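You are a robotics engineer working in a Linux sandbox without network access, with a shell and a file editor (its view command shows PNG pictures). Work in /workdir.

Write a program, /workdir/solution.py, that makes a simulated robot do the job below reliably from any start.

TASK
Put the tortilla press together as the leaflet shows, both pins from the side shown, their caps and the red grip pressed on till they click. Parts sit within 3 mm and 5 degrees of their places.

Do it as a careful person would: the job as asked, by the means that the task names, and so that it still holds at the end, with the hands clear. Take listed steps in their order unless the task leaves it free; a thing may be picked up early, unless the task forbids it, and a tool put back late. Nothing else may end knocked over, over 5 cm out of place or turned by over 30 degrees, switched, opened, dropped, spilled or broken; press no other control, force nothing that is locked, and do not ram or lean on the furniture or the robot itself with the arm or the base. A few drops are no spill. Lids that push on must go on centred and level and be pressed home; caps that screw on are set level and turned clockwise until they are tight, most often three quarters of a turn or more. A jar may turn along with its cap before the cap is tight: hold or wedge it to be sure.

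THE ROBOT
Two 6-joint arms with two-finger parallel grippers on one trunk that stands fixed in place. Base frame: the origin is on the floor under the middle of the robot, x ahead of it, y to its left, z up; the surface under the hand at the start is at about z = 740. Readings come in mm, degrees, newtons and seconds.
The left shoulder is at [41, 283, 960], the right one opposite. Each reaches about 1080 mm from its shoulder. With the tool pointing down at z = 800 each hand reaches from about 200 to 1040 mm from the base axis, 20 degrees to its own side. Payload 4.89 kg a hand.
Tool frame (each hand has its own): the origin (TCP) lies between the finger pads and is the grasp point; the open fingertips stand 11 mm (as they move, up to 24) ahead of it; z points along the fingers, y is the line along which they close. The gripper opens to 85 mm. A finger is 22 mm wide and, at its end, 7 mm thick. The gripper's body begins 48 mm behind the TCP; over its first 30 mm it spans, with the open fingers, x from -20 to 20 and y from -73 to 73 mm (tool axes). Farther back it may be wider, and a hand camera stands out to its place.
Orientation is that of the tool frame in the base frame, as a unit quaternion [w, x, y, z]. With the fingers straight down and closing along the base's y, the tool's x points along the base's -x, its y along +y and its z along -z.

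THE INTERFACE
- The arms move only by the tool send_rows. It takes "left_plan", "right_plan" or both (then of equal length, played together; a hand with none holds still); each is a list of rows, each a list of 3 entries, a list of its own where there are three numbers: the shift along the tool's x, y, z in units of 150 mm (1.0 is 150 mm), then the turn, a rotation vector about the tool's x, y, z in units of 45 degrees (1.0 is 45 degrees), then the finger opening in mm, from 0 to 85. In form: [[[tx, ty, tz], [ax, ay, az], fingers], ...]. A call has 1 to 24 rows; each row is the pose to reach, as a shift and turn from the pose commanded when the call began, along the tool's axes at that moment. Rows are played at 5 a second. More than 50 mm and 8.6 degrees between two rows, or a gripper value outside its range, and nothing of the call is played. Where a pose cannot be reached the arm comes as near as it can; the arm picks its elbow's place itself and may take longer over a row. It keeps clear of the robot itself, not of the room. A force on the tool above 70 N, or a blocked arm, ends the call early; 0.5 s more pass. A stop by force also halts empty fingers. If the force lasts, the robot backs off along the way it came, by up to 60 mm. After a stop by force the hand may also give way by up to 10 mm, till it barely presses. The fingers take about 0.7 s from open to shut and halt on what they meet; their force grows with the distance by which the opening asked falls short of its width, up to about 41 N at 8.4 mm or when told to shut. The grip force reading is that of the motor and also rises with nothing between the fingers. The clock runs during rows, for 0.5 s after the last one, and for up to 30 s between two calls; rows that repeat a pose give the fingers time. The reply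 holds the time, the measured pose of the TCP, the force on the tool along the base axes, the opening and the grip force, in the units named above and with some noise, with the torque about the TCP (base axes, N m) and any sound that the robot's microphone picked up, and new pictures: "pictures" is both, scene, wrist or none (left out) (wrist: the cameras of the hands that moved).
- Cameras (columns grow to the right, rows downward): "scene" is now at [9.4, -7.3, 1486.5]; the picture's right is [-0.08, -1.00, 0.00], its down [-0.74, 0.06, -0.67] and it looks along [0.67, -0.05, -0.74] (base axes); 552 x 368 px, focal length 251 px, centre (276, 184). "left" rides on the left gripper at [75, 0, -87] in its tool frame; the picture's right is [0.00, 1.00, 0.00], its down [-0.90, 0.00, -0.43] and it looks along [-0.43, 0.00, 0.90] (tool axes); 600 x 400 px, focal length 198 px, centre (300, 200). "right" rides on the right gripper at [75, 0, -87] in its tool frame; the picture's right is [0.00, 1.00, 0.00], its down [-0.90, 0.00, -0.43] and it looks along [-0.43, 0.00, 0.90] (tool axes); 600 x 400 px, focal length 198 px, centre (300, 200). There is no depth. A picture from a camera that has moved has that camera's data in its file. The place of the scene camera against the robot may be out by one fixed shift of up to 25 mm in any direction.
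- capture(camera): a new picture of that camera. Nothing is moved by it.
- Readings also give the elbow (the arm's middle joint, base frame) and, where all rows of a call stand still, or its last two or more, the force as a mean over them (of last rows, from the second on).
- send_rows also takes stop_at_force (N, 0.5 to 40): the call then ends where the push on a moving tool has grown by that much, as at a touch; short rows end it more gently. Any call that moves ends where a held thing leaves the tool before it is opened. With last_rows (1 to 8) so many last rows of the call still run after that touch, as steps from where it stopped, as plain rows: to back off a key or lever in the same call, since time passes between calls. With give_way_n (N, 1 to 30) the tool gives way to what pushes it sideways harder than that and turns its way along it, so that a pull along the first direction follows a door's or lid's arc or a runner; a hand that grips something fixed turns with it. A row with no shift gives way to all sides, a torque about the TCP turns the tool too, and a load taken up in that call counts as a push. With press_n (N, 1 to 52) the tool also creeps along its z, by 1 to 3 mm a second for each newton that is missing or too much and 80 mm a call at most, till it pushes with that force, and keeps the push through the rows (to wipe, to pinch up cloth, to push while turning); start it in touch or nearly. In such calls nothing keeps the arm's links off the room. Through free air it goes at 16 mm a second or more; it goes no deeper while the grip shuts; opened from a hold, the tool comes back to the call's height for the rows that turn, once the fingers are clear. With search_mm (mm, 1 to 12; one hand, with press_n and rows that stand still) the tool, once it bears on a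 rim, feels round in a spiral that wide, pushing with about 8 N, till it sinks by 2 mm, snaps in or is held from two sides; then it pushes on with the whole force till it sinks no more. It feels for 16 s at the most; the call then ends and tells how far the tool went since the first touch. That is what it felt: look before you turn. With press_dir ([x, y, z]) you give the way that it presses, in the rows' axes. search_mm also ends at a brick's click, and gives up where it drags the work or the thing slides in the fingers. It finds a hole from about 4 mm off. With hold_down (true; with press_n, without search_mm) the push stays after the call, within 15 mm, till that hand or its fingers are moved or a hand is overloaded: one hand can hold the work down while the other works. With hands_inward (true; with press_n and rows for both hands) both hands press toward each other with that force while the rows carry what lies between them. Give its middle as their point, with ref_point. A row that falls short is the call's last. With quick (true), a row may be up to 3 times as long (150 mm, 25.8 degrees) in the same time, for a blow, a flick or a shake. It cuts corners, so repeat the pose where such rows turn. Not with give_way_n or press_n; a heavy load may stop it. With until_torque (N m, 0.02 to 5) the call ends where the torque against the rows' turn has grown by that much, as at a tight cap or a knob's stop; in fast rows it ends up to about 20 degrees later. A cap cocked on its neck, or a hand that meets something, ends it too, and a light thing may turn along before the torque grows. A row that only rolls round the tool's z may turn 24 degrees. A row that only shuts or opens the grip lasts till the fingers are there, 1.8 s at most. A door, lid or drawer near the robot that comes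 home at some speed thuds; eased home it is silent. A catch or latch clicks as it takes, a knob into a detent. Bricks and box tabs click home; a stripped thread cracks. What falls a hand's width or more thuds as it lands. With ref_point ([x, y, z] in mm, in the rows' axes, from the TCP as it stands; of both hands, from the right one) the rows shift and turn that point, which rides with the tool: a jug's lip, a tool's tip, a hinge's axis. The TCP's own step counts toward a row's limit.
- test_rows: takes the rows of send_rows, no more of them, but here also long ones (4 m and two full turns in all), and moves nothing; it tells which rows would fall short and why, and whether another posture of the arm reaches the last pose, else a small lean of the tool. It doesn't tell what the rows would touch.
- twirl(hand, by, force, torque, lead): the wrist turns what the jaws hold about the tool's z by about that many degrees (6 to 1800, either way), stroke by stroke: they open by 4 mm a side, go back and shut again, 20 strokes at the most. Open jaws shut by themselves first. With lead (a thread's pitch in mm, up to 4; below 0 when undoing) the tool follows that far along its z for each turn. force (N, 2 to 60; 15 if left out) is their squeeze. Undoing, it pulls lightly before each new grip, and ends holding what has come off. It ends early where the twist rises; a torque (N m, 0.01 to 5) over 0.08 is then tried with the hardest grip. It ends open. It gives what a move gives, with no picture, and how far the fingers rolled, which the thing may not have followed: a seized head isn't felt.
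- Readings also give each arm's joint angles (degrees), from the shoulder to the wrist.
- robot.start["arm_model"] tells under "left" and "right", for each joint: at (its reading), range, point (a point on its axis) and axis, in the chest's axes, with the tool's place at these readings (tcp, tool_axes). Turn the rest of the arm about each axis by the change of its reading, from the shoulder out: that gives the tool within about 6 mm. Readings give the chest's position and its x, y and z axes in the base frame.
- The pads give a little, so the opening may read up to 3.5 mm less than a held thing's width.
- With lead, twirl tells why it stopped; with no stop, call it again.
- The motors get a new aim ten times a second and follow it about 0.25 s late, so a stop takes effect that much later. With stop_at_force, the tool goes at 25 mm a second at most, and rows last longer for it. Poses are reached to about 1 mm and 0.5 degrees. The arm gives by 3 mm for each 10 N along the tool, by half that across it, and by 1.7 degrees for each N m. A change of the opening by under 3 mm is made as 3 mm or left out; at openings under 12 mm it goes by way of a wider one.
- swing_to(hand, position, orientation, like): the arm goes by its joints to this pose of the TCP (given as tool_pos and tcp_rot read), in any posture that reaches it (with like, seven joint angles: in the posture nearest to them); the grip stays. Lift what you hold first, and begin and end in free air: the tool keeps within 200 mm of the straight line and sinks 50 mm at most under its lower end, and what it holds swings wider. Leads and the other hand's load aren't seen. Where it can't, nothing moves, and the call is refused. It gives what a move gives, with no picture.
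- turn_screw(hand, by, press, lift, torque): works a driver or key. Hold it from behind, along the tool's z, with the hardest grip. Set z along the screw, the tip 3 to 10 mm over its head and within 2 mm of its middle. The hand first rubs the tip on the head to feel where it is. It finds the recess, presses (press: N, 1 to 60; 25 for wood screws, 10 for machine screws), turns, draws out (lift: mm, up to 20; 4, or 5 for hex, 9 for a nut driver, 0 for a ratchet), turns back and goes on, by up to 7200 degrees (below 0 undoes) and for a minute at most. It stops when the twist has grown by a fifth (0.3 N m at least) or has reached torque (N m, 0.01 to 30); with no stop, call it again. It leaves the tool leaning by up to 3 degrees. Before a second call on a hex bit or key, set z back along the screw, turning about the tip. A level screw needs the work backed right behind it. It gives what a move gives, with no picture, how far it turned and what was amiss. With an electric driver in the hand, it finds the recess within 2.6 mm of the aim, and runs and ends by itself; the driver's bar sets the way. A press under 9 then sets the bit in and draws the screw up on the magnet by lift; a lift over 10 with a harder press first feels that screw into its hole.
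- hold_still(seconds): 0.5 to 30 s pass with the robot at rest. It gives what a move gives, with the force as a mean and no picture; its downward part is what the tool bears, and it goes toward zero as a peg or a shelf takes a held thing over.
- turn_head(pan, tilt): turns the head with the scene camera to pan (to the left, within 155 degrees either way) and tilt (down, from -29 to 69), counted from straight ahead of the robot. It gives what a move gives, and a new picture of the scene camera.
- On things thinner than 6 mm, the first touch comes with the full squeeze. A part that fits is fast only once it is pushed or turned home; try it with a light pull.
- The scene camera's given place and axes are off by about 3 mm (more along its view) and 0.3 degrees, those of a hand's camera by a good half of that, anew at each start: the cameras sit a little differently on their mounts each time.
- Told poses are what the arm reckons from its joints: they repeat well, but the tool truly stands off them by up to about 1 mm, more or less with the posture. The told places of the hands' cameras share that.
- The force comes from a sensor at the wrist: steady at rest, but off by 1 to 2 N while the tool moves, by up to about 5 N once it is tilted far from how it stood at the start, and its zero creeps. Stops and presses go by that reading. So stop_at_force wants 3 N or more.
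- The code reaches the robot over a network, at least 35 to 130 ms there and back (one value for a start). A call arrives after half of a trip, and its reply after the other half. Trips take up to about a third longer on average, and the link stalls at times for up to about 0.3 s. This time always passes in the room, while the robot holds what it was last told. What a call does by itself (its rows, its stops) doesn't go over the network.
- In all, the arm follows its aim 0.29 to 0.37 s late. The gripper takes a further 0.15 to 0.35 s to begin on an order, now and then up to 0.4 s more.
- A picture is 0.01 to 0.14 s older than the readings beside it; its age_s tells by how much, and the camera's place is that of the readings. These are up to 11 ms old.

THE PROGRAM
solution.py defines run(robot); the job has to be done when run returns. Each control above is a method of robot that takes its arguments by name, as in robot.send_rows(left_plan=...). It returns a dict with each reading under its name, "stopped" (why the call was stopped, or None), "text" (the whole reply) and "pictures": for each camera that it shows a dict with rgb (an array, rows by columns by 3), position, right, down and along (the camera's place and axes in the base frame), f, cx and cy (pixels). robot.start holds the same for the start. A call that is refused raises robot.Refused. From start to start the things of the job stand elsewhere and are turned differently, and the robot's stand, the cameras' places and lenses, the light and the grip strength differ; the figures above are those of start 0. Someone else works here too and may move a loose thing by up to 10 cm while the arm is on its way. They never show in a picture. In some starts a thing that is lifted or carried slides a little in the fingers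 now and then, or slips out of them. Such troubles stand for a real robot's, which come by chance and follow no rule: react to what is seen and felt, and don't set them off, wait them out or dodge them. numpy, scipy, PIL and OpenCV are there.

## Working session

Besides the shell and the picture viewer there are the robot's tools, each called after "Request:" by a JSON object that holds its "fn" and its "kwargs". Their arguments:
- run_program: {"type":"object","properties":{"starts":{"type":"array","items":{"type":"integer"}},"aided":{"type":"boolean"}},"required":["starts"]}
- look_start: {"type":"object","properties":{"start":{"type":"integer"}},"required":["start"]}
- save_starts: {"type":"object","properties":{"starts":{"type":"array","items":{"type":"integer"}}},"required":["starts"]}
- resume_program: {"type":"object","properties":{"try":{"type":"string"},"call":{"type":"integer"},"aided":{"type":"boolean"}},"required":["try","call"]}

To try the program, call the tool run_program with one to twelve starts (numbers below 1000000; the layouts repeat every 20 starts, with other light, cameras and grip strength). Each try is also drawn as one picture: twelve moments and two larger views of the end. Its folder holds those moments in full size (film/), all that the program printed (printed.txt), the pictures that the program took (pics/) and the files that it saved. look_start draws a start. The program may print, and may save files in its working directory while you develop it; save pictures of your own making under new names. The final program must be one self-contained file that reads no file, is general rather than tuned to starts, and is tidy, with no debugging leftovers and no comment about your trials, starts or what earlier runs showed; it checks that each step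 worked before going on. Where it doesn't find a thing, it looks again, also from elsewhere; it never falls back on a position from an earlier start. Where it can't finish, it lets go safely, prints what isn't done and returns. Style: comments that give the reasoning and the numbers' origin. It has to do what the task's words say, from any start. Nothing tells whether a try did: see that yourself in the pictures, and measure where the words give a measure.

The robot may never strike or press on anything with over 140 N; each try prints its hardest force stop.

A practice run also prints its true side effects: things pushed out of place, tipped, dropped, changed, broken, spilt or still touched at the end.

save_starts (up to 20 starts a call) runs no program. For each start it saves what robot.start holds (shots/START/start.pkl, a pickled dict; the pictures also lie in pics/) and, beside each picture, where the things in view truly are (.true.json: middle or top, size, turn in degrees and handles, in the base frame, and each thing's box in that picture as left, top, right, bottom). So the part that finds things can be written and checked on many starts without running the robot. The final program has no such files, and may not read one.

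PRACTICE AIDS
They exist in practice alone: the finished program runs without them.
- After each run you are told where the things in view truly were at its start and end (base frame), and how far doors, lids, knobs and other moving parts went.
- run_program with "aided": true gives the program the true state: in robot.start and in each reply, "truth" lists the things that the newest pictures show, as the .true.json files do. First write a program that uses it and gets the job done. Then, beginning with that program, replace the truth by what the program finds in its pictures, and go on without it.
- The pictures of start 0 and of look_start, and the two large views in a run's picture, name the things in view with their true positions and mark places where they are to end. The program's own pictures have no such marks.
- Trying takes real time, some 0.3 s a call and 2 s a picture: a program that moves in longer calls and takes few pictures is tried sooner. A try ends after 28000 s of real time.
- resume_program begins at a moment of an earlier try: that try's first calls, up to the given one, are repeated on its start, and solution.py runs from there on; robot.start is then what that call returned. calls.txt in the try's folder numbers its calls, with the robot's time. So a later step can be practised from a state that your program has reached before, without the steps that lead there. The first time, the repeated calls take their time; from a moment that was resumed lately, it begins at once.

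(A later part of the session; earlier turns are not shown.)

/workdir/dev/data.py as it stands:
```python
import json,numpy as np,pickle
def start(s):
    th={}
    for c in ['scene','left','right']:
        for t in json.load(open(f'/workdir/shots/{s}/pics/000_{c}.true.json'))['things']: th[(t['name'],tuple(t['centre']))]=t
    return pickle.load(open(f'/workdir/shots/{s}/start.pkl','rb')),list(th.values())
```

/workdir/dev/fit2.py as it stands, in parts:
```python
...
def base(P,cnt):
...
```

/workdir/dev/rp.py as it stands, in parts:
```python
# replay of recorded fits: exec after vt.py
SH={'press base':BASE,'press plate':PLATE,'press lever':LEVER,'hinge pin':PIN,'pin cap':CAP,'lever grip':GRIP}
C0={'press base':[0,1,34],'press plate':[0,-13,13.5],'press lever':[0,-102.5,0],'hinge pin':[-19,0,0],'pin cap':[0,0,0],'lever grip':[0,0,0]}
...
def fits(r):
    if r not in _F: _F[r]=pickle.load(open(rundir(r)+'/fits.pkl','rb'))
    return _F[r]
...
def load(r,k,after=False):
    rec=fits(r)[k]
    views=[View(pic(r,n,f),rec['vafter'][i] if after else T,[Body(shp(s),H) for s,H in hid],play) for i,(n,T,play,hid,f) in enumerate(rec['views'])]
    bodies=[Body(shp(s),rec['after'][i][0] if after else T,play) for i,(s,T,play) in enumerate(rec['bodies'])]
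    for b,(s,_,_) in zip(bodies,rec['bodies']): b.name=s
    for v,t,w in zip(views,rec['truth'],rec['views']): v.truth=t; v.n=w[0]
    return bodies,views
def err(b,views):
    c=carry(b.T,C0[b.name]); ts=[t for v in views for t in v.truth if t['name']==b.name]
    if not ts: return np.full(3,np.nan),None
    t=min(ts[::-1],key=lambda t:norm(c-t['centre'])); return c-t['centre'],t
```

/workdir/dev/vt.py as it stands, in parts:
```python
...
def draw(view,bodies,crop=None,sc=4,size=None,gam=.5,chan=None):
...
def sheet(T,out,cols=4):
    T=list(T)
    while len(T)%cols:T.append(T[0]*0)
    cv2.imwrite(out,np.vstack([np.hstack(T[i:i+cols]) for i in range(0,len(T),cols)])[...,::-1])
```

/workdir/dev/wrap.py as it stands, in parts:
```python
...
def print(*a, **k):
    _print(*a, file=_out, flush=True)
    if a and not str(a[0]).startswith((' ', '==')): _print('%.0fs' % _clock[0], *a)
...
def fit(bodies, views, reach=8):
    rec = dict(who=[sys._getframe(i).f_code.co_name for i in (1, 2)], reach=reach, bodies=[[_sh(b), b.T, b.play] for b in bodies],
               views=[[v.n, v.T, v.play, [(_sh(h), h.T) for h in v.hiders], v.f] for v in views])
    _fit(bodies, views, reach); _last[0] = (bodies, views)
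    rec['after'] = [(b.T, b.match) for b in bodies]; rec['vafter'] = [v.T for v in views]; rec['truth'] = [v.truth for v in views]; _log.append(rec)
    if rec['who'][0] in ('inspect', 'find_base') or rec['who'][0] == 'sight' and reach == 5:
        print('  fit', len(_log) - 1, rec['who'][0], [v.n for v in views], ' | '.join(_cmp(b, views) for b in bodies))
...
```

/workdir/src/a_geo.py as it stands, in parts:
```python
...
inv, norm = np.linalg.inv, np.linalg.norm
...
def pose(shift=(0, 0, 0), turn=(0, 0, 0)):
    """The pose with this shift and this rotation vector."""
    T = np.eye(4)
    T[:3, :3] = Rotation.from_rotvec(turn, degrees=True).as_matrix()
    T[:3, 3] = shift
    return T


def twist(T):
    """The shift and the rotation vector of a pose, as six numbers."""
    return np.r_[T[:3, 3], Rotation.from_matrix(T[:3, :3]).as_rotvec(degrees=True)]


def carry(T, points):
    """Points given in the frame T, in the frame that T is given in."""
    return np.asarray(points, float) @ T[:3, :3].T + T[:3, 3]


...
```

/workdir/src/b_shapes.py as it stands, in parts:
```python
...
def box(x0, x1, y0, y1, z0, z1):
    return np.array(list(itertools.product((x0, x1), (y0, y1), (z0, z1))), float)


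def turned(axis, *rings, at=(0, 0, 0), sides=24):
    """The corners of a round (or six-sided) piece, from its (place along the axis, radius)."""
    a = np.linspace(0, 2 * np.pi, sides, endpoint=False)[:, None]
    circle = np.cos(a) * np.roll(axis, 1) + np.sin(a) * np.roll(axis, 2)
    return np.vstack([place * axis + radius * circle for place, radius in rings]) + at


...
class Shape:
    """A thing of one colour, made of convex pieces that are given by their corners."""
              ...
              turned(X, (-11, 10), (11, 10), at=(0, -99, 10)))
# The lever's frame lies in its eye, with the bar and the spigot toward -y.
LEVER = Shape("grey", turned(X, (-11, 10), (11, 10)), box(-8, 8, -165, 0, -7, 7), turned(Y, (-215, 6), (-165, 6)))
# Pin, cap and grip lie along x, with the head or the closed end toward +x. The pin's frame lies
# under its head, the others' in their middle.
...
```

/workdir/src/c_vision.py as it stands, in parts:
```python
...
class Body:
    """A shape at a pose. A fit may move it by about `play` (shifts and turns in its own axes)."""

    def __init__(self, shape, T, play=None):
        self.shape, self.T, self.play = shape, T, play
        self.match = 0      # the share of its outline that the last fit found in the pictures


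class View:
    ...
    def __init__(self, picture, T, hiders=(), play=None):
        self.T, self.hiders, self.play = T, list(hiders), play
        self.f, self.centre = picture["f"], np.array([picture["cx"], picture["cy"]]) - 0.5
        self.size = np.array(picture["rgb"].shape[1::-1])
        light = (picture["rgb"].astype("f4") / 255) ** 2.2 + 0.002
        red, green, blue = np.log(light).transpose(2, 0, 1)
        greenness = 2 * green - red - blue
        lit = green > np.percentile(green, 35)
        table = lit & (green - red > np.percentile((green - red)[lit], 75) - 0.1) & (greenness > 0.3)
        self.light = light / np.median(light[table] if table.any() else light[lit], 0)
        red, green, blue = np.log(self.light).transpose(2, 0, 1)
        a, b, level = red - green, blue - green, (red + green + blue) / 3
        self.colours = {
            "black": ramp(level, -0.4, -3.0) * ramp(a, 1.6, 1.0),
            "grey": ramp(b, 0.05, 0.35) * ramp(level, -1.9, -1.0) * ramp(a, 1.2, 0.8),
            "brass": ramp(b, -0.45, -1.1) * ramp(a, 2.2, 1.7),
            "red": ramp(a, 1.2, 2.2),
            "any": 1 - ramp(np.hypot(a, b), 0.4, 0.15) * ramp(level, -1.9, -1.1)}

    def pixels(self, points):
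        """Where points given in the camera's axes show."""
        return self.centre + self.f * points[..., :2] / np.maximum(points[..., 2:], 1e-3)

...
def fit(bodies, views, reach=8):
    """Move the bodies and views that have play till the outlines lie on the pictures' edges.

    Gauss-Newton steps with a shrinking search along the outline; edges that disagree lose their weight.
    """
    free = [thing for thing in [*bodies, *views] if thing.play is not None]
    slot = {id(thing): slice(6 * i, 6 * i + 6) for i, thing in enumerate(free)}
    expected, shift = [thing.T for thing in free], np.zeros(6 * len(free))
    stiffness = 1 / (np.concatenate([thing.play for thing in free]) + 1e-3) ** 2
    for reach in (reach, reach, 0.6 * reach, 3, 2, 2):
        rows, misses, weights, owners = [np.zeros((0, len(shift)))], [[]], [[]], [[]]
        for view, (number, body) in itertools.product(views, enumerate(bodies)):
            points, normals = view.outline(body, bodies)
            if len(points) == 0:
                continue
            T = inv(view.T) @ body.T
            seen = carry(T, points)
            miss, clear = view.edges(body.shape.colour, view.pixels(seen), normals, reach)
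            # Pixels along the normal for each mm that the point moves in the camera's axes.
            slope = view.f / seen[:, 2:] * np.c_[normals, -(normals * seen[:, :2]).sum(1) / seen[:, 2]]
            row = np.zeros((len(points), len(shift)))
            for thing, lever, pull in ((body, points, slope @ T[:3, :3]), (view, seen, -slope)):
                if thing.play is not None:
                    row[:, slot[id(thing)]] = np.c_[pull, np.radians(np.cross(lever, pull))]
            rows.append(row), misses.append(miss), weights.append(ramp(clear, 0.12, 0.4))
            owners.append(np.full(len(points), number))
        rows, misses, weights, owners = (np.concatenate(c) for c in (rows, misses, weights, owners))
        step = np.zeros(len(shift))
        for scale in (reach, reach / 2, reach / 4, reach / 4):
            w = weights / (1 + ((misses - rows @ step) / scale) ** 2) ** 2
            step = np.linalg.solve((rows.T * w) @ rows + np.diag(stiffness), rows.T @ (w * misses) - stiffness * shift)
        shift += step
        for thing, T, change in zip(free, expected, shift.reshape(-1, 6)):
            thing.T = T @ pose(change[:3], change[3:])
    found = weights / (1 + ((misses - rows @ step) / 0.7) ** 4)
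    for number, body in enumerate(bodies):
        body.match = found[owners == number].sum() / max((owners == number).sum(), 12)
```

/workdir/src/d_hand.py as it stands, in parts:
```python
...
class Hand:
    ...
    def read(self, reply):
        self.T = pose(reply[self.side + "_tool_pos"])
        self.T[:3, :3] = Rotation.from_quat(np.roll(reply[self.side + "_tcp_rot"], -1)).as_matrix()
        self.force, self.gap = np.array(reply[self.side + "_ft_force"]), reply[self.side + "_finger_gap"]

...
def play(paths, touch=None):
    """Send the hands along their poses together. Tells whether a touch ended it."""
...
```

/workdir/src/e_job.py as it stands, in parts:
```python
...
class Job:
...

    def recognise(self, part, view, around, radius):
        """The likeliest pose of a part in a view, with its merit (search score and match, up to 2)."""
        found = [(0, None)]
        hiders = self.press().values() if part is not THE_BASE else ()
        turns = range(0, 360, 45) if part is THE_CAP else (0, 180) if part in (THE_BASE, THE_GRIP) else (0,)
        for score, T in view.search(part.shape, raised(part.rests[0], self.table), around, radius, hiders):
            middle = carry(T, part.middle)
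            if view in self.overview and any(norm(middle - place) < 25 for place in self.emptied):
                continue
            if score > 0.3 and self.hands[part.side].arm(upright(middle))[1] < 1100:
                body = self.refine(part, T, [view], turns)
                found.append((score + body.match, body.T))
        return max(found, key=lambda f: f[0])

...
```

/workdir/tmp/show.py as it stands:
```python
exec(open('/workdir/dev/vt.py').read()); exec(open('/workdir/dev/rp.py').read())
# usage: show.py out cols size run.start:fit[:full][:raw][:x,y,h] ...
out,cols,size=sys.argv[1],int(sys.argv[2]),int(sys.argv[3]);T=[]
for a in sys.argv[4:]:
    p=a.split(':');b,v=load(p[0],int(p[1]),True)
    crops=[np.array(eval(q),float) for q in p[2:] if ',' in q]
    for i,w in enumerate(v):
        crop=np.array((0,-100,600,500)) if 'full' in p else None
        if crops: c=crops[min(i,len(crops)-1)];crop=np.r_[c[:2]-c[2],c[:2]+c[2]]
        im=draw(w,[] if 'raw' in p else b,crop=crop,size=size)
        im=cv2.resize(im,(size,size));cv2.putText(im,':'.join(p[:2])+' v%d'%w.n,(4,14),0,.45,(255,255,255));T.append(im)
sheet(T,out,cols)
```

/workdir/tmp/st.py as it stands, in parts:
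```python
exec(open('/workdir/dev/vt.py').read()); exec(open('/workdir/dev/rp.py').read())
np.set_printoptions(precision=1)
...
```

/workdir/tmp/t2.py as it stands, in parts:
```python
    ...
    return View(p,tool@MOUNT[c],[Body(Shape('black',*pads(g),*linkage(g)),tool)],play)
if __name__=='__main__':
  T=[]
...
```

```bash
cd /workdir; ls runs | tail -3; for d in $(ls runs | tail -2); do cat runs/$d/log.txt | cut -c1-400; done
```

```text
014_start4
015_start3
016_start7
 off 0.0 0.0: 12.0(-1 0 0) 12.7(-1 0 0) 14.7(-2 -1 -1) 15.9(-1 -1 0) 17.7(-1 0 0) 18.8(-0 1 1) 20.8(-0 1 1) 21.9(-0 1 1) 23.5(-0 0 1) 25.1(-0 0 1) 26.7(-1 0 0) 28.3(-1 1 1) [([543.0, -6.0, 774.0], -93.0)]
 off 0.0 1.2: 11.4(1 0 0) 13.6(0 -0 0) 14.7(0 -0 -0) 16.5(0 -0 -0) 17.0(2 0 -0) 19.3(0 -0 0) 20.3(1 -0 0) 22.5(1 0 0) 24.2(0 -1 0) 24.9(1 -1 0) 26.9(1 -0 0) 27.7(0 -0 0) [([543.0, -6.0, 774.0], -93.0)]
 off 0.0 -1.2: 11.8(-2 0 -0) 12.7(-2 0 -0) 15.2(-1 -1 -1) 16.0(-1 -1 -1) 17.2(3 1 1) 19.6(-2 -1 2) 20.6(-0 0 0) 22.7(-0 -1 -0) 23.6(-0 0 -1) 24.8(-1 0 -1) 27.1(-1 -1 1) 28.1(-1 -0 0) [([543.0, -6.0, 774.0], -93.0)]
 off 1.2 0.0: 11.5(1 0 1) 13.3(0 0 -1) 14.0(1 -1 -0) 16.1(0 -0 -1) 16.7(3 -1 -0) 18.7(1 -2 -1) 20.9(2 -3 0) 22.0(2 -3 1) 23.4(1 -3 1) 25.6(2 -2 0) 27.0(2 -3 0) 28.1(2 -2 1) [([543.0, -6.0, 774.0], -93.0)]
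 off -1.2 0.0: 11.8(1 0 -1) 13.3(0 -1 -0) 14.3(-0 -1 -1) 16.5(1 -0 -1) 16.8(3 1 -0) 17.3(6 2 0) 20.4(0 2 0) 22.3(1 2 1) 23.8(1 1 -0) 24.9(1 1 0) 26.8(1 1 -1) 28.4(1 0 0) [([543.0, -6.0, 774.0], -93.0)]
 off 0.0 2.4: 11.9(0 1 0) 13.6(0 1 -0) 14.4(0 0 0) 16.3(2 -1 0) 17.1(5 0 -2) 17.6(6 -1 -3) 20.9(-0 1 -2) 22.2(1 1 -2) 24.1(1 -0 -2) 25.0(1 0 -2) 26.8(1 1 -2) 28.8(1 -1 -3) [([543.0, -6.0, 774.0], -93.0)]
 off 2.4 0.0: 12.3(1 -1 -1) 13.5(1 -0 0) 15.2(1 -1 1) 15.7(3 -2 0) 16.4(6 -3 1) 19.7(2 -4 1) 21.5(3 -4 0) 23.0(3 -4 1) 24.4(2 -4 0) 25.8(3 -4 1) 27.5(2 -5 0) 29.0(2 -4 1) [([543.0, -6.0, 774.0], -93.0)]
 off -2.4 0.0: 12.1(-0 0 -0) 13.0(-1 -0 0) 15.0(-0 0 -0) 16.0(1 1 0) 16.3(5 2 1) 16.8(7 3 2) [([543.0, -6.0, 774.0], -93.0)]
 off 0.0 -2.4: 12.0(0 0 -1) 13.4(0 0 -1) 14.3(0 1 -1) 15.5(4 0 2) 16.4(6 1 2) 20.0(0 -1 2) 20.7(1 -2 2) 22.3(1 -0 3) 23.9(2 -1 2) 24.7(1 0 3) 27.0(1 -1 3) 28.2(-0 1 1) [([543.0, -6.0, 774.0], -93.0)]
 off 0.0 0.0: 7.2(-0 0 0) 7.9(0 0 -0) 10.0(-0 0 1) 10.8(1 0 1) 11.7(5 0 2) 15.0(-1 0 1) 15.8(0 1 0) 17.7(0 1 0) 18.7(0 1 1) [([485.0, -6.0, 774.0], -85.0)]
 off 0.0 1.2: 6.4(1 -1 0) 8.6(1 -0 -0) 9.8(1 -1 0) 11.7(1 -0 0) 12.7(1 -1 -0) 14.8(1 -0 1) 16.1(1 -1 0) 17.7(0 1 0) 18.9(0 -0 1) [([485.0, -6.0, 774.0], -85.0)]
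 off 0.0 -1.2: 6.7(1 0 0) 8.6(1 0 -0) 9.5(2 0 0) 10.7(4 0 0) 11.2(7 -0 2) [([485.0, -6.0, 774.0], -85.0)]
 off 1.2 0.0: 7.6(1 -0 0) 8.3(1 0 0) 10.4(-0 -0 0) 11.3(1 -0 1) 13.2(-0 -1 0) 14.1(1 -0 -0) 16.1(0 -1 1) 17.4(-0 -0 1) 18.5(1 -0 1) [([485.0, -6.0, 774.0], -85.0)]
 off -1.2 0.0: 6.4(1 -1 1) 7.7(0 -1 2) 9.7(1 -0 1) 11.3(1 -0 -0) 12.3(0 -1 0) 14.3(1 -1 1) 15.7(1 -1 0) 17.5(1 -1 0) 18.5(1 -1 1) [([485.0, -6.0, 774.0], -85.0)]
 off 0.0 2.4: 7.0(0 -0 1) 8.0(-0 -0 0) 10.0(2 -0 -0) 11.1(3 -0 -1) 13.5(1 -1 -1) 14.5(1 -1 -0) 16.4(1 1 -1) 17.3(0 0 -1) 19.1(0 1 -0) [([485.0, -6.0, 774.0], -85.0)]
 off 2.4 0.0: 7.1(-0 -1 0) 8.3(0 -0 0) 10.2(-0 0 0) 11.1(2 -1 1) 13.1(0 -0 1) 14.1(-1 0 -0) 16.4(-0 0 -1) 17.1(-0 -0 0) 19.1(-0 -0 -0) [([485.0, -6.0, 774.0], -85.0)]
 off -2.4 0.0: 6.5(1 -0 0) 8.7(1 0 1) 9.4(0 0 -0) 9.8(6 -0 1) 9.9(10 -1 0) [([485.0, -6.0, 774.0], -85.0)]
 off 0.0 -2.4: 6.7(0 0 0) 8.8(1 1 -0) 9.6(2 -0 0) 9.8(7 0 1) [([485.0, -6.0, 774.0], -85.0)]
```

```bash
cd /workdir && python - <<'EOF'
import cv2,numpy as np
def crop(f,x,y,h,w=None,sc=6):
    w=w or h
    im=cv2.imread(f)[max(y-h,0):y+h,max(x-w,0):x+w];im=(255*(im/255)**.8).astype('u1');return cv2.resize(im,(2*w*sc,2*h*sc),interpolation=cv2.INTER_CUBIC)
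a=crop('runs/013_start2/v036.png',300,95,60)
b=crop('runs/013_start2/v037.png',300,95,60)
c=crop('runs/013_start7/v066.png',225,165,60)
d=crop('runs/013_start3/v053.png',290,60,60)
cv2.imwrite('tmp/o.png',np.vstack([np.hstack([a,b]),np.hstack([c,d])]))
EOF
```

```text
(no output)
```

View /workdir/tmp/o.png

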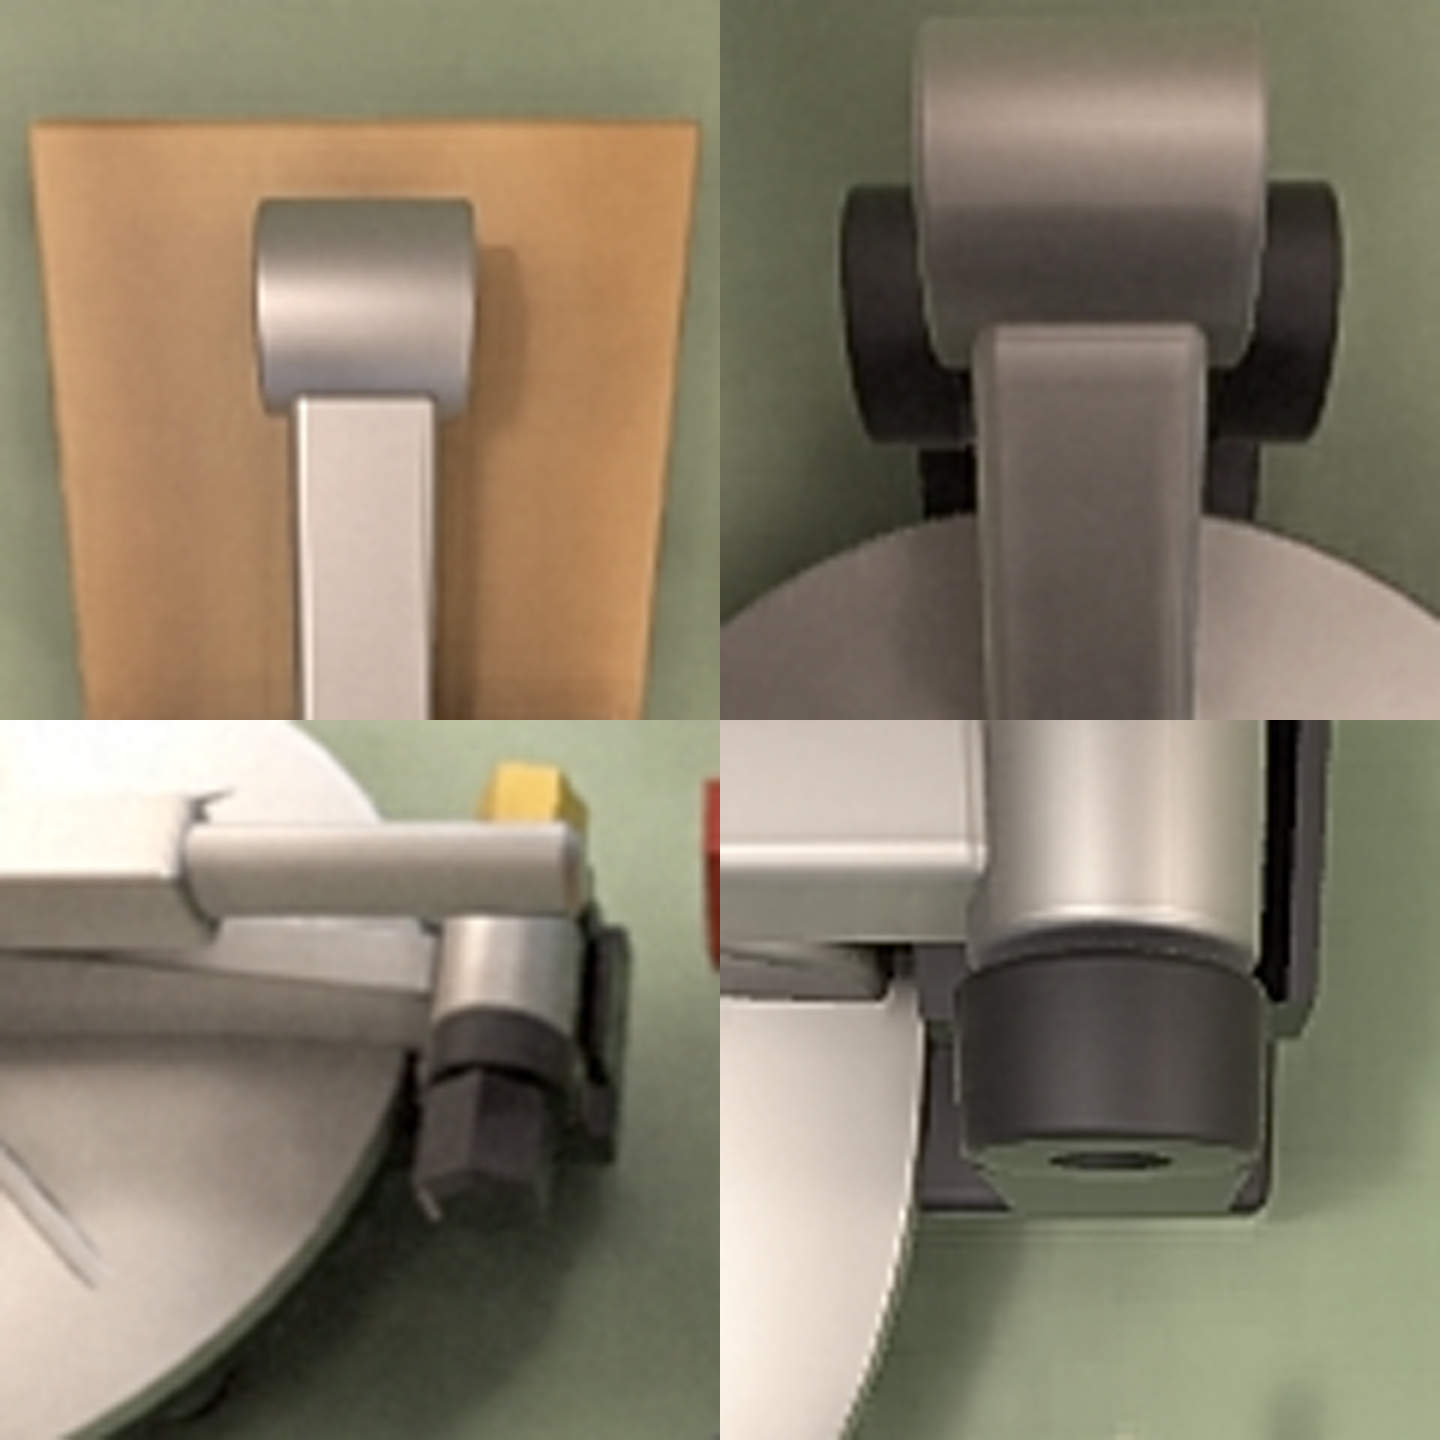

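```bash
cd /workdir && cat > tmp/lev.py <<'EOF'
exec(open('/workdir/dev/vt.py').read()); exec(open('/workdir/dev/rp.py').read())
np.set_printoptions(precision=2)
D=[]
for r in ('12.0','13.2','13.3','13.4','13.5','13.7'):
    seen=set();cnt={}
    for k,rec in enumerate(fits(r)):
        names=[b[0] for b in rec['bodies']]
        if 'press lever' not in names: continue
        i=names.index('press lever');who=rec['who']
        kind='board' if who==['refine','take'] and i==0 else 'far' if who==['refine','recognise'] and i==0 else 'inspect' if who[0]=='inspect' else ('held' if i==0 else 'side '+names[0][-3:]) if who[0]=='sight' and rec['reach']==5 else None
        key=(kind,tuple(v[0] for v in rec['views']))
        if kind is None or key in seen or kind in('side pin','side cap'): continue
        ts=[t for v in rec['truth'] for t in v if t['name']=='press lever']
        if not ts: continue
        t=ts[-1]
        if norm(carry(rec['after'][i][0],C0['press lever'])-t['centre'])>25 or t['tilt']!=90: continue
        if kind=='far' and norm(rec['views'][0][1][:2,3]-t['centre'][:2])>130: continue
        cnt[kind]=cnt.get(kind,0)+1
        if cnt[kind]>1: continue
        seen.add(key);b,v=load(r,k,True)
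        if kind=='board': v=v[1:]
        for w in v: w.play=None
        D.append((r,k,kind,b,v,i,t))
print(len(D))
def shape(p):
    w,c,zb,y1,ew,er,sr,y2=p
    bar=np.array([[s*x,y,z] for s in(-1,1) for x,z in((w,7),(w+c,7-c),(w+c,zb)) for y in(-7,-y1)],float)
    return Shape('grey',turned(X,(-ew,er),(ew,er)),bar,turned(Y,(-y2,sr-1.5),(-y2+1.5,sr),(-y1,sr)))
def ev(p,show=False,zp=.01):
    S=shape(p);M=[]
    for r,k,kind,b,v,i,t in D:
        T=pose(t['centre'],t['yaw']*Z)@pose((0,102.5,0))
        L=Body(S,T,(3,3,zp,zp/3,.01,2));L.name='press lever'
        fit([L]+[Body(x.shape,x.T) for j,x in enumerate(b) if j!=i and (kind not in('board','far'))],v,3);M.append(L.match)
        if show: print(r,k,kind,'%.2f'%L.match,twist(inv(T)@L.T))
    return np.mean(M)
if __name__=='__main__':
    p=np.array([6.5,1.5,-5,165,11,10,6,215.]);st=np.array([.5,.5,4,1.5,.3,.3,.3,1.5]);best=ev(p);print(best,flush=True)
    for it in range(3):
        for j in range(8):
            for s in(-1,1):
                ok=False
                while 1:
                    q=p.copy();q[j]+=s*st[j]
                    if q[1]<.2 or q[2]>6.9-q[1]: break
                    e=ev(q)
                    if e>best+.0005: p,best,ok=q,e,True
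                    else: break
                if ok: break
        print(p,best,flush=True);st*=.7
    ev(p,True,3)
EOF
timeout 570 python tmp/lev.py
```

```text
16
0.6539440169811429
[  5.5   1.5 -21.  166.5  10.7  10.    6.  213.5] 0.7548659044229247
[  5.5   1.5 -21.  166.5  10.7  10.    6.  213.5] 0.7548659044229247
[  5.5    1.5  -22.96 166.5   10.7   10.     6.   214.24] 0.7590980858587113
12.0 109 held 0.86 [ 1.06  0.    0.11 -0.4   0.   -0.4 ]
12.0 121 inspect 0.85 [-0.37  0.69 -1.8  -0.64  0.    0.06]
12.0 191 side rip 0.76 [ 0.03  1.29  0.57 -0.1   0.   -0.42]
13.2 174 held 0.61 [ 0.86 -2.86 -1.02  0.77  0.   -0.15]
13.2 175 inspect 0.87 [ 0.22  0.34 -1.05 -0.4   0.   -0.24]
13.3 150 inspect 0.80 [ 0.52  1.32 -2.26 -0.59  0.   -0.02]
13.3 155 held 0.71 [ 0.17 -0.68  0.13  0.84 -0.    0.32]
13.3 267 side rip 0.80 [ 0.71  2.97  1.84 -0.07  0.   -1.25]
13.4 189 held 0.68 [ 0.12 -0.76  0.85 -0.55 -0.   -0.3 ]
13.4 190 inspect 0.84 [-0.65  0.12 -1.01 -0.36  0.   -0.04]
13.4 304 side rip 0.79 [-0.31  3.12  0.83 -0.21 -0.   -0.47]
13.5 172 inspect 0.79 [ 1.22  0.67 -0.61  0.04  0.   -0.39]
13.5 283 side rip 0.77 [ 0.72  3.09  1.97 -0.14  0.   -1.14]
13.7 160 held 0.80 [-0.05 -0.8   1.09 -1.16  0.    0.19]
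13.7 161 inspect 0.75 [-0.67  0.95 -1.18  0.65 -0.    0.26]
13.7 237 side rip 0.75 [-0.42  0.56  1.25  0.14 -0.   -0.28]
```

```bash
cd /workdir && sed -i "s/kind='board' if who==\['refine','take'\] and i==0 else 'far' if who==\['refine','recognise'\] and i==0/kind='board' if who[0]=='refine' and len(rec['views'])>1 and i==0 else 'far' if who[0]=='refine' and i==0/; s/if q\[1\]<.2 or q\[2\]>6.9-q\[1\]: break/if q[1]<.2 or q[2]>6.9-q[1] or q[2]<-7: break/" tmp/lev.py && timeout 570 python tmp/lev.py
```

```text
28
0.584420799675983
[  5.5   1.5   3.  165.   10.7   9.7   4.5 215. ] 0.7217276903633618
[  5.85   1.5    3.   163.95  10.7    9.7    4.5  215.  ] 0.7302336768046039
[  5.6    1.5    4.96 163.95  10.7    9.7    4.5  215.  ] 0.7646349814860398
12.0 101 far 0.79 [ 0.95 -0.65 -0.46  0.08 -0.   -0.19]
12.0 103 board 0.64 [ 0.9  -0.71 -0.35 -1.    0.   -0.25]
12.0 109 held 0.80 [ 0.94  0.   -0.88  0.15  0.   -0.25]
12.0 121 inspect 0.83 [-0.44  1.05 -1.85 -0.75  0.    0.27]
12.0 191 side rip 0.87 [-0.18  3.08  0.23  0.21  0.    0.59]
13.2 141 far 0.87 [-0.29 -1.16 -1.85  0.42  0.    0.08]
13.2 163 board 0.84 [ 0.67 -0.12  0.56 -1.98  0.    0.13]
13.2 174 held 0.62 [ 0.89 -2.43 -1.02  1.15  0.   -0.16]
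13.2 175 inspect 0.84 [ 0.13  0.7  -1.23 -0.52  0.    0.05]
13.3 139 far 0.83 [-0.28  0.02 -0.48  0.12 -0.    0.18]
13.3 141 board 0.81 [-0.01 -3.39  1.54 -1.67  0.   -0.04]
13.3 150 inspect 0.76 [ 0.41  1.58 -2.19 -0.63 -0.    0.22]
13.3 155 held 0.70 [ 0.19 -0.42  0.28  1.22 -0.    0.31]
13.3 267 side rip 0.89 [ 0.51  4.21  1.41  0.23  0.   -0.17]
13.4 179 far 0.89 [ 1.01 -1.55 -0.84  0.11 -0.    0.08]
13.4 181 board 0.81 [ 1.13 -1.19  0.96 -2.09  0.   -0.41]
13.4 189 held 0.67 [ 0.14 -0.57  1.29 -0.12 -0.   -0.3 ]
13.4 190 inspect 0.75 [-0.74  0.4  -1.01 -0.59  0.    0.23]
13.4 304 side rip 0.83 [ 0.76  4.37 -0.66 -0.01  0.    0.41]
13.5 165 far 0.81 [-0.22 -0.14 -0.55 -0.14 -0.    0.3 ]
13.5 167 board 0.91 [-0.58 -0.38 -1.53  0.7   0.    0.16]
13.5 172 inspect 0.79 [ 1.32  0.91 -0.41 -0.35  0.   -0.76]
13.5 283 side rip 0.80 [ 2.32  4.69 -0.03  0.07  0.   -0.19]
13.7 151 far 0.88 [ 0.51 -0.85  1.17  0.13 -0.   -0.25]
13.7 153 board 0.85 [ 1.32 -0.91  1.81 -1.95  0.   -0.15]
13.7 160 held 0.81 [-0.05 -0.59  1.51 -0.5   0.    0.19]
13.7 161 inspect 0.66 [-0.19  1.16 -0.87 -0.13  0.   -0.25]
13.7 237 side rip 0.76 [ 1.45  2.39 -0.85  0.2   0.    0.49]
```

```bash
cd /workdir && python - <<'EOF'
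p='src/b_shapes.py';s=open(p).read()
old=s[s.index("# The lever's frame lies"):s.index("# Pin, cap and grip lie")]
s=s.replace(old,'''# The lever's frame lies in its eye, with the bar and the spigot toward -y. Its flanks mirror what is
# round it, so only the top of the bar (16 by 14 mm) and of the spigot (12 mm thick) show as grey.
LEVER = Shape("grey", turned(X, (-10.7, 9.8), (10.7, 9.8)), box(-7.1, 7.1, -164.5, -7, 5, 7),
              turned(Y, (-214, 4), (-213, 5), (-164.5, 5), at=(0, 0, 1)))
''')
open(p,'w').write(s)
p='src/c_vision.py';s=open(p).read()
s=s.replace('''    """A shape at a pose. A fit may move it by about `play` (shifts and turns in its own axes)."""

    def __init__(self, shape, T, play=None):
        self.shape, self.T, self.play = shape, T, play
''','''    """A shape at a pose. A fit may move it by about `play` (shifts and turns in its own axes),
    and moves it along with the body that it is `on`."""

    def __init__(self, shape, T, play=None, on=None):
        self.shape, self.T, self.play, self.on = shape, T, play, on
''')
s=s.replace('''        self.T, self.hiders, self.play = T, list(hiders), play
''','''        self.T, self.hiders, self.play, self.on = T, list(hiders), play, None
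''')
s=s.replace('''    expected, shift = [thing.T for thing in free], np.zeros(6 * len(free))
    stiffness = 1 / (np.concatenate([thing.play for thing in free]) + 1e-3) ** 2
''','''    expected, shift = {id(thing): thing.T for thing in free}, np.zeros(6 * len(free))
    # Neighbouring points on an edge err alike, so each one counts as good to only 2 pixels.
    stiffness = (SIG / (np.concatenate([thing.play for thing in free]) + 1e-3)) ** 2
''')
s=s.replace('''            T = inv(view.T) @ body.T
            seen = carry(T, points)
            miss, clear''','''            seen = carry(inv(view.T) @ body.T, points)
            miss, clear''')
s=s.replace('''            for thing, lever, pull in ((body, points, slope @ T[:3, :3]), (view, seen, -slope)):
                if thing.play is not None:
                    row[:, slot[id(thing)]] = np.c_[pull, np.radians(np.cross(lever, pull))]
''','''            for thing, sign in ((body, 1), (body.on, 1), (view, -1)):
                if id(thing) in slot:
                    T = inv(thing.T) @ view.T
                    pull = sign * slope @ T[:3, :3].T
                    row[:, slot[id(thing)]] = np.c_[pull, np.radians(np.cross(carry(T, seen), pull))]
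''')
s=s.replace('''        for thing, T, change in zip(free, expected, shift.reshape(-1, 6)):
            thing.T = T @ pose(change[:3], change[3:])
''','''        for thing, change in zip(free, shift.reshape(-1, 6)):
            thing.T = expected[id(thing)] @ pose(change[:3], change[3:])
            if id(thing.on) in slot:
                thing.T = thing.on.T @ inv(expected[id(thing.on)]) @ thing.T
''')
open(p,'w').write(s)
EOF
cat > tmp/ev.py <<'EOF'
exec(open('/workdir/dev/vt.py').read()); exec(open('/workdir/dev/rp.py').read())
np.set_printoptions(precision=1)
import collections
D=[]
for r in ('12.0','13.2','13.3','13.4','13.5','13.7'):
    cnt=collections.Counter()
    for k,rec in enumerate(fits(r)):
        if not(rec['who'][0]=='inspect' or rec['who'][0]=='sight' and rec['reach']==5): continue
        key=(rec['who'][0],rec['bodies'][0][0],len(rec['bodies']));cnt[key]+=1
        if cnt[key]>1 or min(m for _,m in rec['after'][:1])<.3: continue
        D.append((r,k,load(r,k)))
def run(zp,lz,show=True):
    R=collections.defaultdict(list)
    for r,k,(b0,v0) in D:
        who=fits(r)[k]['who'][0];v=[copy.copy(w) for w in v0];b=[copy.copy(x) for x in b0]
        i=0 if who=='inspect' else 1;base=b[i];up=pose((0,0,740-base.T[2,3]));base.play=np.array(base.play,float);base.play[2:5]=zp,0,0
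        for x in b[i:]: x.T=up@x.T
        for x in b[i+1:]:
            x.on=base;x.play={'press plate':(1,1,.2,0,0,1.5),'press lever':(1,1,lz,.1,0,1.)}.get(x.name,(2,1,.6,15,1.5,1.5))
        if i and b[0].name=='press lever': b[0].T=fits(r)[k]['after'][0][0]
        fit(b,v,5 if i else 14)
        E=[err(x,v)[0] for x in b];E=[e if norm(e)<20 else e*np.nan for e in E]
        key=who+(' '+b[0].name if i else '')
        for j,x in enumerate(b): R[key,('held ' if j==0 and i else '')+x.name].append(np.r_[E[j],E[j]-E[0],x.match*10])
    want={'inspect':None,'sight hinge pin':('press base','held hinge pin'),'sight lever grip':('press lever','held lever grip'),'sight pin cap':('hinge pin','held pin cap'),'sight press lever':('press base',),'sight press plate':('press base',)}
    for k,v in sorted(R.items()):
        if want[k[0]] and k[1] not in want[k[0]]: continue
        v=np.array(v);print('%-18s %-16s n%3d'%(k[0],k[1],len(v)),'abs',np.nanmean(v,0)[:3],np.nanstd(v,0)[:3],'rel',np.nanmean(v,0)[3:6],np.nanstd(v,0)[3:6],'m %.1f %.1f'%(v[:,6].mean(),v[:,6].min()))
for SIG,zp,lz in eval(sys.argv[1]):
    print(SIG,zp,lz);run(zp,lz)
EOF
timeout 570 python tmp/ev.py '[(2,.7,.2),(3,.3,.2)]' 2>/dev/null
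```

```text
2 0.7 0.2
inspect            hinge pin        n 20 abs [ 0.3 -0.3 -0.2] [0.5 0.6 0.6] rel [-0.5 -0.3  0.2] [0.4 0.6 0.5] m 7.7 4.1
inspect            lever grip       n  4 abs [0.1 0.1 0.1] [0.3 0.3 0.1] rel [-0.8 -0.   0.5] [0.2 0.3 0.2] m 9.9 9.8
inspect            pin cap          n 20 abs [ 0.3 -0.  -0.2] [0.5 0.4 0.6] rel [-0.5 -0.1  0.2] [0.5 0.5 0.5] m 8.8 7.5
inspect            press base       n 27 abs [ 0.8  0.  -0.5] [0.5 0.3 0.3] rel [0. 0. 0.] [0. 0. 0.] m 6.5 5.1
inspect            press lever      n 10 abs [ 1.3 -0.4 -0.3] [2.3 0.6 0.3] rel [ 0.6 -0.4  0. ] [2.3 0.6 0. ] m 8.0 4.8
inspect            press plate      n 22 abs [ 0.4 -0.1  0.1] [0.4 0.4 0.3] rel [-0.4 -0.1  0.5] [0.2 0.4 0. ] m 9.3 9.0
sight hinge pin    held hinge pin   n 11 abs [ 0.1 -1.6 -1.7] [0.5 0.8 1.5] rel [0. 0. 0.] [0. 0. 0.] m 8.5 7.6
sight hinge pin    press base       n 11 abs [ 0.2  0.4 -0.2] [0.7 0.5 0.3] rel [0.2 2.  1.5] [0.6 0.9 1.4] m 4.5 3.6
sight lever grip   held lever grip  n  5 abs [ 0.4  0.4 -0.3] [0.2 0.3 0.4] rel [0. 0. 0.] [0. 0. 0.] m 7.3 6.9
sight lever grip   press lever      n  5 abs [ 1.6  0.2 -0.2] [0.7 0.3 0.1] rel [ 1.2 -0.2  0.2] [0.6 0.4 0.4] m 6.4 6.1
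sight pin cap      held pin cap     n 11 abs [-0.  -0.7 -0.2] [0.5 0.5 0.4] rel [0. 0. 0.] [0. 0. 0.] m 8.0 5.8
sight pin cap      hinge pin        n 16 abs [ 0.1 -1.3  0.2] [0.5 0.7 0.6] rel [ 0.1 -0.6  0.4] [0.6 0.5 0.6] m 7.5 6.3
sight press lever  press base       n  6 abs [-0.1  0.1 -0.2] [0.5 0.4 0.3] rel [1.1 0.4 1.8] [1.5 0.6 2.3] m 5.9 3.3
sight press plate  press base       n  6 abs [ 0.9  0.1 -0.4] [0.4 0.3 0.1] rel [ 0.2  0.2 -0.3] [0.4 0.4 0.3] m 7.7 7.2
3 0.3 0.2
inspect            hinge pin        n 20 abs [ 0.4 -0.3  0.1] [0.5 0.5 0.6] rel [-0.4 -0.4  0.2] [0.3 0.6 0.5] m 7.6 4.1
inspect            lever grip       n  4 abs [0.1 0.1 0.3] [0.3 0.3 0.1] rel [-0.7 -0.1  0.5] [0.2 0.2 0.2] m 9.8 9.8
inspect            pin cap          n 20 abs [ 0.3 -0.1  0. ] [0.5 0.4 0.5] rel [-0.5 -0.2  0.2] [0.5 0.4 0.5] m 8.7 7.1
inspect            press base       n 27 abs [ 0.8  0.1 -0.1] [0.5 0.3 0.1] rel [0. 0. 0.] [0. 0. 0.] m 6.2 4.9
inspect            press lever      n 10 abs [ 1.1 -0.3 -0.1] [2.3 0.5 0.1] rel [ 0.4 -0.4  0. ] [2.4 0.6 0. ] m 7.8 4.5
inspect            press plate      n 22 abs [ 0.4 -0.1  0.3] [0.5 0.4 0.1] rel [-0.4 -0.2  0.5] [0.2 0.4 0. ] m 9.2 8.8
sight hinge pin    held hinge pin   n 11 abs [ 0.1 -1.8 -1.8] [0.5 0.9 1.6] rel [0. 0. 0.] [0. 0. 0.] m 8.4 7.9
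sight hinge pin    press base       n 11 abs [ 0.2  0.3 -0. ] [0.6 0.4 0. ] rel [0.2 2.1 1.7] [0.5 0.9 1.6] m 4.3 3.5
sight lever grip   held lever grip  n  5 abs [ 0.5  0.4 -0.4] [0.4 0.3 0.8] rel [0. 0. 0.] [0. 0. 0.] m 6.4 6.0
sight lever grip   press lever      n  5 abs [ 1.1  0.1 -0.1] [0.6 0.2 0. ] rel [ 0.7 -0.3  0.3] [0.5 0.3 0.8] m 6.3 5.5
sight pin cap      held pin cap     n 11 abs [-0.1 -0.6  0.1] [0.5 0.6 0.4] rel [0. 0. 0.] [0. 0. 0.] m 7.3 5.2
sight pin cap      hinge pin        n 16 abs [ 0.3 -1.   0.4] [0.7 0.8 0.5] rel [ 0.3 -0.5  0.3] [0.8 0.5 0.6] m 7.2 5.6
sight press lever  press base       n  6 abs [ 0.1  0.1 -0. ] [0.4 0.4 0.1] rel [1.2 0.4 2.5] [1.5 0.6 2.5] m 5.1 3.4
sight press plate  press base       n  6 abs [ 1.   0.1 -0. ] [0.4 0.3 0. ] rel [0.2 0.2 0. ] [0.4 0.3 0.3] m 7.1 6.2
```

```bash
cd /workdir && cat > tmp/pin.py <<'EOF'
exec(open('/workdir/dev/vt.py').read()); exec(open('/workdir/dev/rp.py').read())
np.set_printoptions(precision=1)
import collections
SIG=2
D=[]
for r in ('12.0','13.2','13.3','13.4','13.5','13.7'):
    cnt=collections.Counter()
    for k,rec in enumerate(fits(r)):
        if not(rec['who'][0]=='sight' and rec['reach']==5 and rec['bodies'][0][0]=='hinge pin'): continue
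        key=len(rec['bodies']);cnt[key]+=1
        if cnt[key]==1: D.append((r,k,load(r,k)))
def run(S,show=False):
    R=[]
    for r,k,(b0,v0) in D:
        v=[copy.copy(w) for w in v0];b=[copy.copy(x) for x in b0]
        base=b[1];up=pose((0,0,740-base.T[2,3]));base.play=np.array(base.play,float);base.play[2:5]=.7,0,0
        for x in b[1:]: x.T=up@x.T
        for x in b[2:]:
            x.on=base;x.play={'press plate':(1,1,.2,0,0,1.5),'press lever':(1,1,.2,.1,0,1.)}.get(x.name,(2,1,.6,15,1.5,1.5))
        b[0].shape=S;b[0].T=fits(r)[k]['after'][0][0]
        fit(b,v,5)
        e=err(b[0],v)[0];R.append(np.r_[e,e-err(base,v)[0],b[0].match*10,np.degrees(b[0].T[2,0])])
        if show: print(r,k,R[-1],twist(inv(v0[1].T)@v[1].T))
    print(np.mean(R,0),np.std(R,0),flush=True)
def sh(h0,h1,R,c,tip,r,ct): return Shape('brass',turned(X,(0,R),(h0,R),(h1,c),sides=6),turned(X,(-tip,ct),(-53,r),(0,r)))
for p in eval(sys.argv[1]):
    print(p,end=' ');run(sh(*p),len(sys.argv)>2)
EOF
python tmp/pin.py '[(15,17,9.24,7.5,55,3,1.5)]' s; python tmp/pin.py '[(15,17,9.24,7.5,54,3,2),(15,17,9.24,7.5,53.3,3,2.7),(15,17,9.24,7.5,55,2.85,1.5),(15,17,9.0,7.5,55,3,1.5),(15,16,9.24,8,55,3,1.5),(16,17,9.24,8,55,3,1.5)]'; python tmp/show.py tmp/o.png 4 380 13.4:$(grep -m1 'sight.*\] pin' runs/013_start4/log.txt | awk '{print $2}'):300,190,90:480,130,70 13.3:184:300,190,90:110,130,70
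```

```text
(15, 17, 9.24, 7.5, 55, 3, 1.5) 12.0 51 [-0.2 -2.  -2.7  0.1 -2.2 -2.8  8.5  3.2] [-0.4 -0.5 -0.3  0.   0.  -0. ]
12.0 135 [ 0.1 -1.2 -0.6 -0.6 -1.6 -0.3  8.7  1.5] [-0.7 -0.1 -1.1 -0.   0.   0. ]
13.2 52 [ 0.3 -2.8 -3.9 -1.1 -3.2 -3.3  7.6  5.5] [-0.6  0.3 -0.1  0.  -0.   0. ]
13.3 66 [-0.8 -1.4 -1.6  0.6 -1.4 -1.2  8.7  1.4] [ 0.4  0.2 -0.3  0.  -0.  -0. ]
13.3 184 [-0.6 -1.4 -0.7 -0.9 -1.2 -0.2  8.9  0.2] [-0.3 -0.1 -1.  -0.   0.1  0. ]
13.4 56 [ 0.7 -2.  -2.7  0.9 -3.3 -2.4  8.3  1.2] [-0.2  0.2 -0.7  0.  -0.   0. ]
13.4 204 [-0.3 -0.8 -1.2 -0.4 -1.3 -0.9  8.8 -0.2] [-0.6  0.3 -1.5 -0.   0.   0. ]
13.5 56 [-0.  -2.8 -2.4  0.2 -3.1 -2.3  8.4 -3. ] [-0.  -0.2  0.4  0.1  0.1 -0.1]
13.5 187 [ 0.5 -1.5  0.3 -0.2 -1.2  0.4  8.6  0.3] [-0.4 -0.3 -1.3  0.   0.1 -0.1]
13.7 72 [ 0.2 -0.6 -0.3  0.3 -1.6 -0.8  8.4 -4.3] [-0.2 -0.1 -0.6  0.  -0.   0. ]
13.7 179 [ 0.6 -0.3  0.4 -0.4 -0.7  0.7  8.3  0.7] [-0.8 -0.1 -0.2 -0.   0.  -0. ]
[ 0.1 -1.5 -1.4 -0.1 -1.9 -1.2  8.5  0.6] [0.5 0.8 1.3 0.6 0.9 1.3 0.3 2.5]
(15, 17, 9.24, 7.5, 54, 3, 2) [ 0.1 -1.7 -1.3 -0.1 -2.  -1.1  8.4  0.2] [0.5 0.8 1.3 0.6 0.9 1.2 0.3 2.5]
(15, 17, 9.24, 7.5, 53.3, 3, 2.7) [ 0.1 -1.9 -1.5 -0.1 -2.3 -1.2  8.5 -0. ] [0.5 0.6 1.2 0.6 0.8 1.  0.3 2.6]
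(15, 17, 9.24, 7.5, 55, 2.85, 1.5) [ 0.1 -1.2 -0.5 -0.1 -1.6 -0.3  8.8 -0.5] [0.4 0.8 0.9 0.6 0.9 0.8 0.4 2. ]
(15, 17, 9.0, 7.5, 55, 3, 1.5) [ 0.  -1.3 -1.4 -0.1 -1.7 -1.2  8.6  1.1] [0.5 0.7 1.4 0.6 0.8 1.3 0.4 2.5]
(15, 16, 9.24, 8, 55, 3, 1.5) [ 0.1 -1.6 -1.  -0.1 -2.  -0.9  8.4  0.4] [0.5 0.8 1.2 0.6 0.9 1.2 0.4 2.4]
(16, 17, 9.24, 8, 55, 3, 1.5) [ 0.1 -1.6 -1.7 -0.1 -2.  -1.4  8.3  0. ] [0.5 1.  1.5 0.6 1.  1.4 0.3 2.7]
```

View /workdir/tmp/o.png

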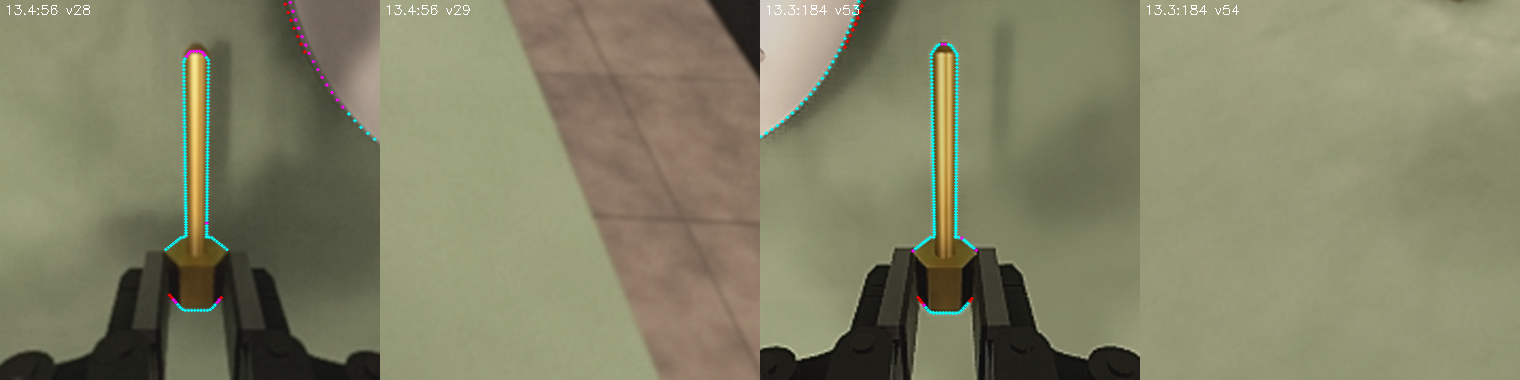

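```bash
cd /workdir && grep -A1 'sight.*\] pin' runs/013_start{2,4,5,7}/log.txt | grep slid | cut -c1-100; python - <<'EOF'
exec(open('/workdir/dev/vt.py').read()); exec(open('/workdir/dev/rp.py').read())
T=[]
for r,k in (('13.2',52),('13.5',56),('13.7',72),('13.7',179)):
    b,v=load(r,k,True)
    print([ (t['centre'],t['tilt']) for t in v[0].truth if t['name']=='hinge pin' and t['centre'][2]>760], np.degrees(b[0].T[2,0]))
    for w in v:
        c=w.pixels(carry(inv(w.T)@b[0].T,[-19,0,0]));h=80 if w is v[0] else 40
        T.append(draw(w,b,crop=np.r_[c-h,c+h],size=380))
sheet(T,'tmp/o.png',4)
EOF
```

```text
runs/013_start2/log.txt-  slid [ 0.4  0.2  2.8  0.1 -4.6 -0. ] gap 18.3
runs/013_start2/log.txt-  slid [ 0.1 -0.   1.4  0.2 -0.5  0.1] gap 18.3
runs/013_start4/log.txt-  slid [-0.7  0.1  2.3  0.  -0.7 -0.4] gap 18.5
runs/013_start4/log.txt-  slid [-0.2 -0.   0.6 -0.3  0.3  0.1] gap 18.5
runs/013_start5/log.txt-  slid [-1.1 -0.   2.9 -0.   4.4  0.1] gap 17.9
runs/013_start5/log.txt-  slid [-0.2  0.1  0.1  0.1 -0.2 -0.1] gap 18.3
runs/013_start5/log.txt-  slid [-0.4  0.1  0.   0.2 -0.  -0.1] gap 18.3
runs/013_start5/log.txt-  slid [-0.4  0.1  0.   0.2  0.2 -0.2] gap 18.3
runs/013_start7/log.txt-  slid [ 0.3 -0.1 -1.2 -0.   4.1  0. ] gap 18.0
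runs/013_start7/log.txt-  slid [ 0.3 -0.1 -1.4 -0.1 -0.7  0.2] gap 18.3
runs/013_start7/log.txt-  slid [ 0.2 -0.1 -1.3 -0.  -0.4  0. ] gap 18.0
[([448.0, -75.0, 770.0], 90)] 4.859266347966198
[([435.0, -86.0, 776.0], 85)] -4.271704145623734
[([393.0, -90.0, 776.0], 85)] -4.128583307500152
[([386.0, -17.0, 773.0], 90), ([592.0, -74.0, 797.0], 90)] 0.5772442302668792
```

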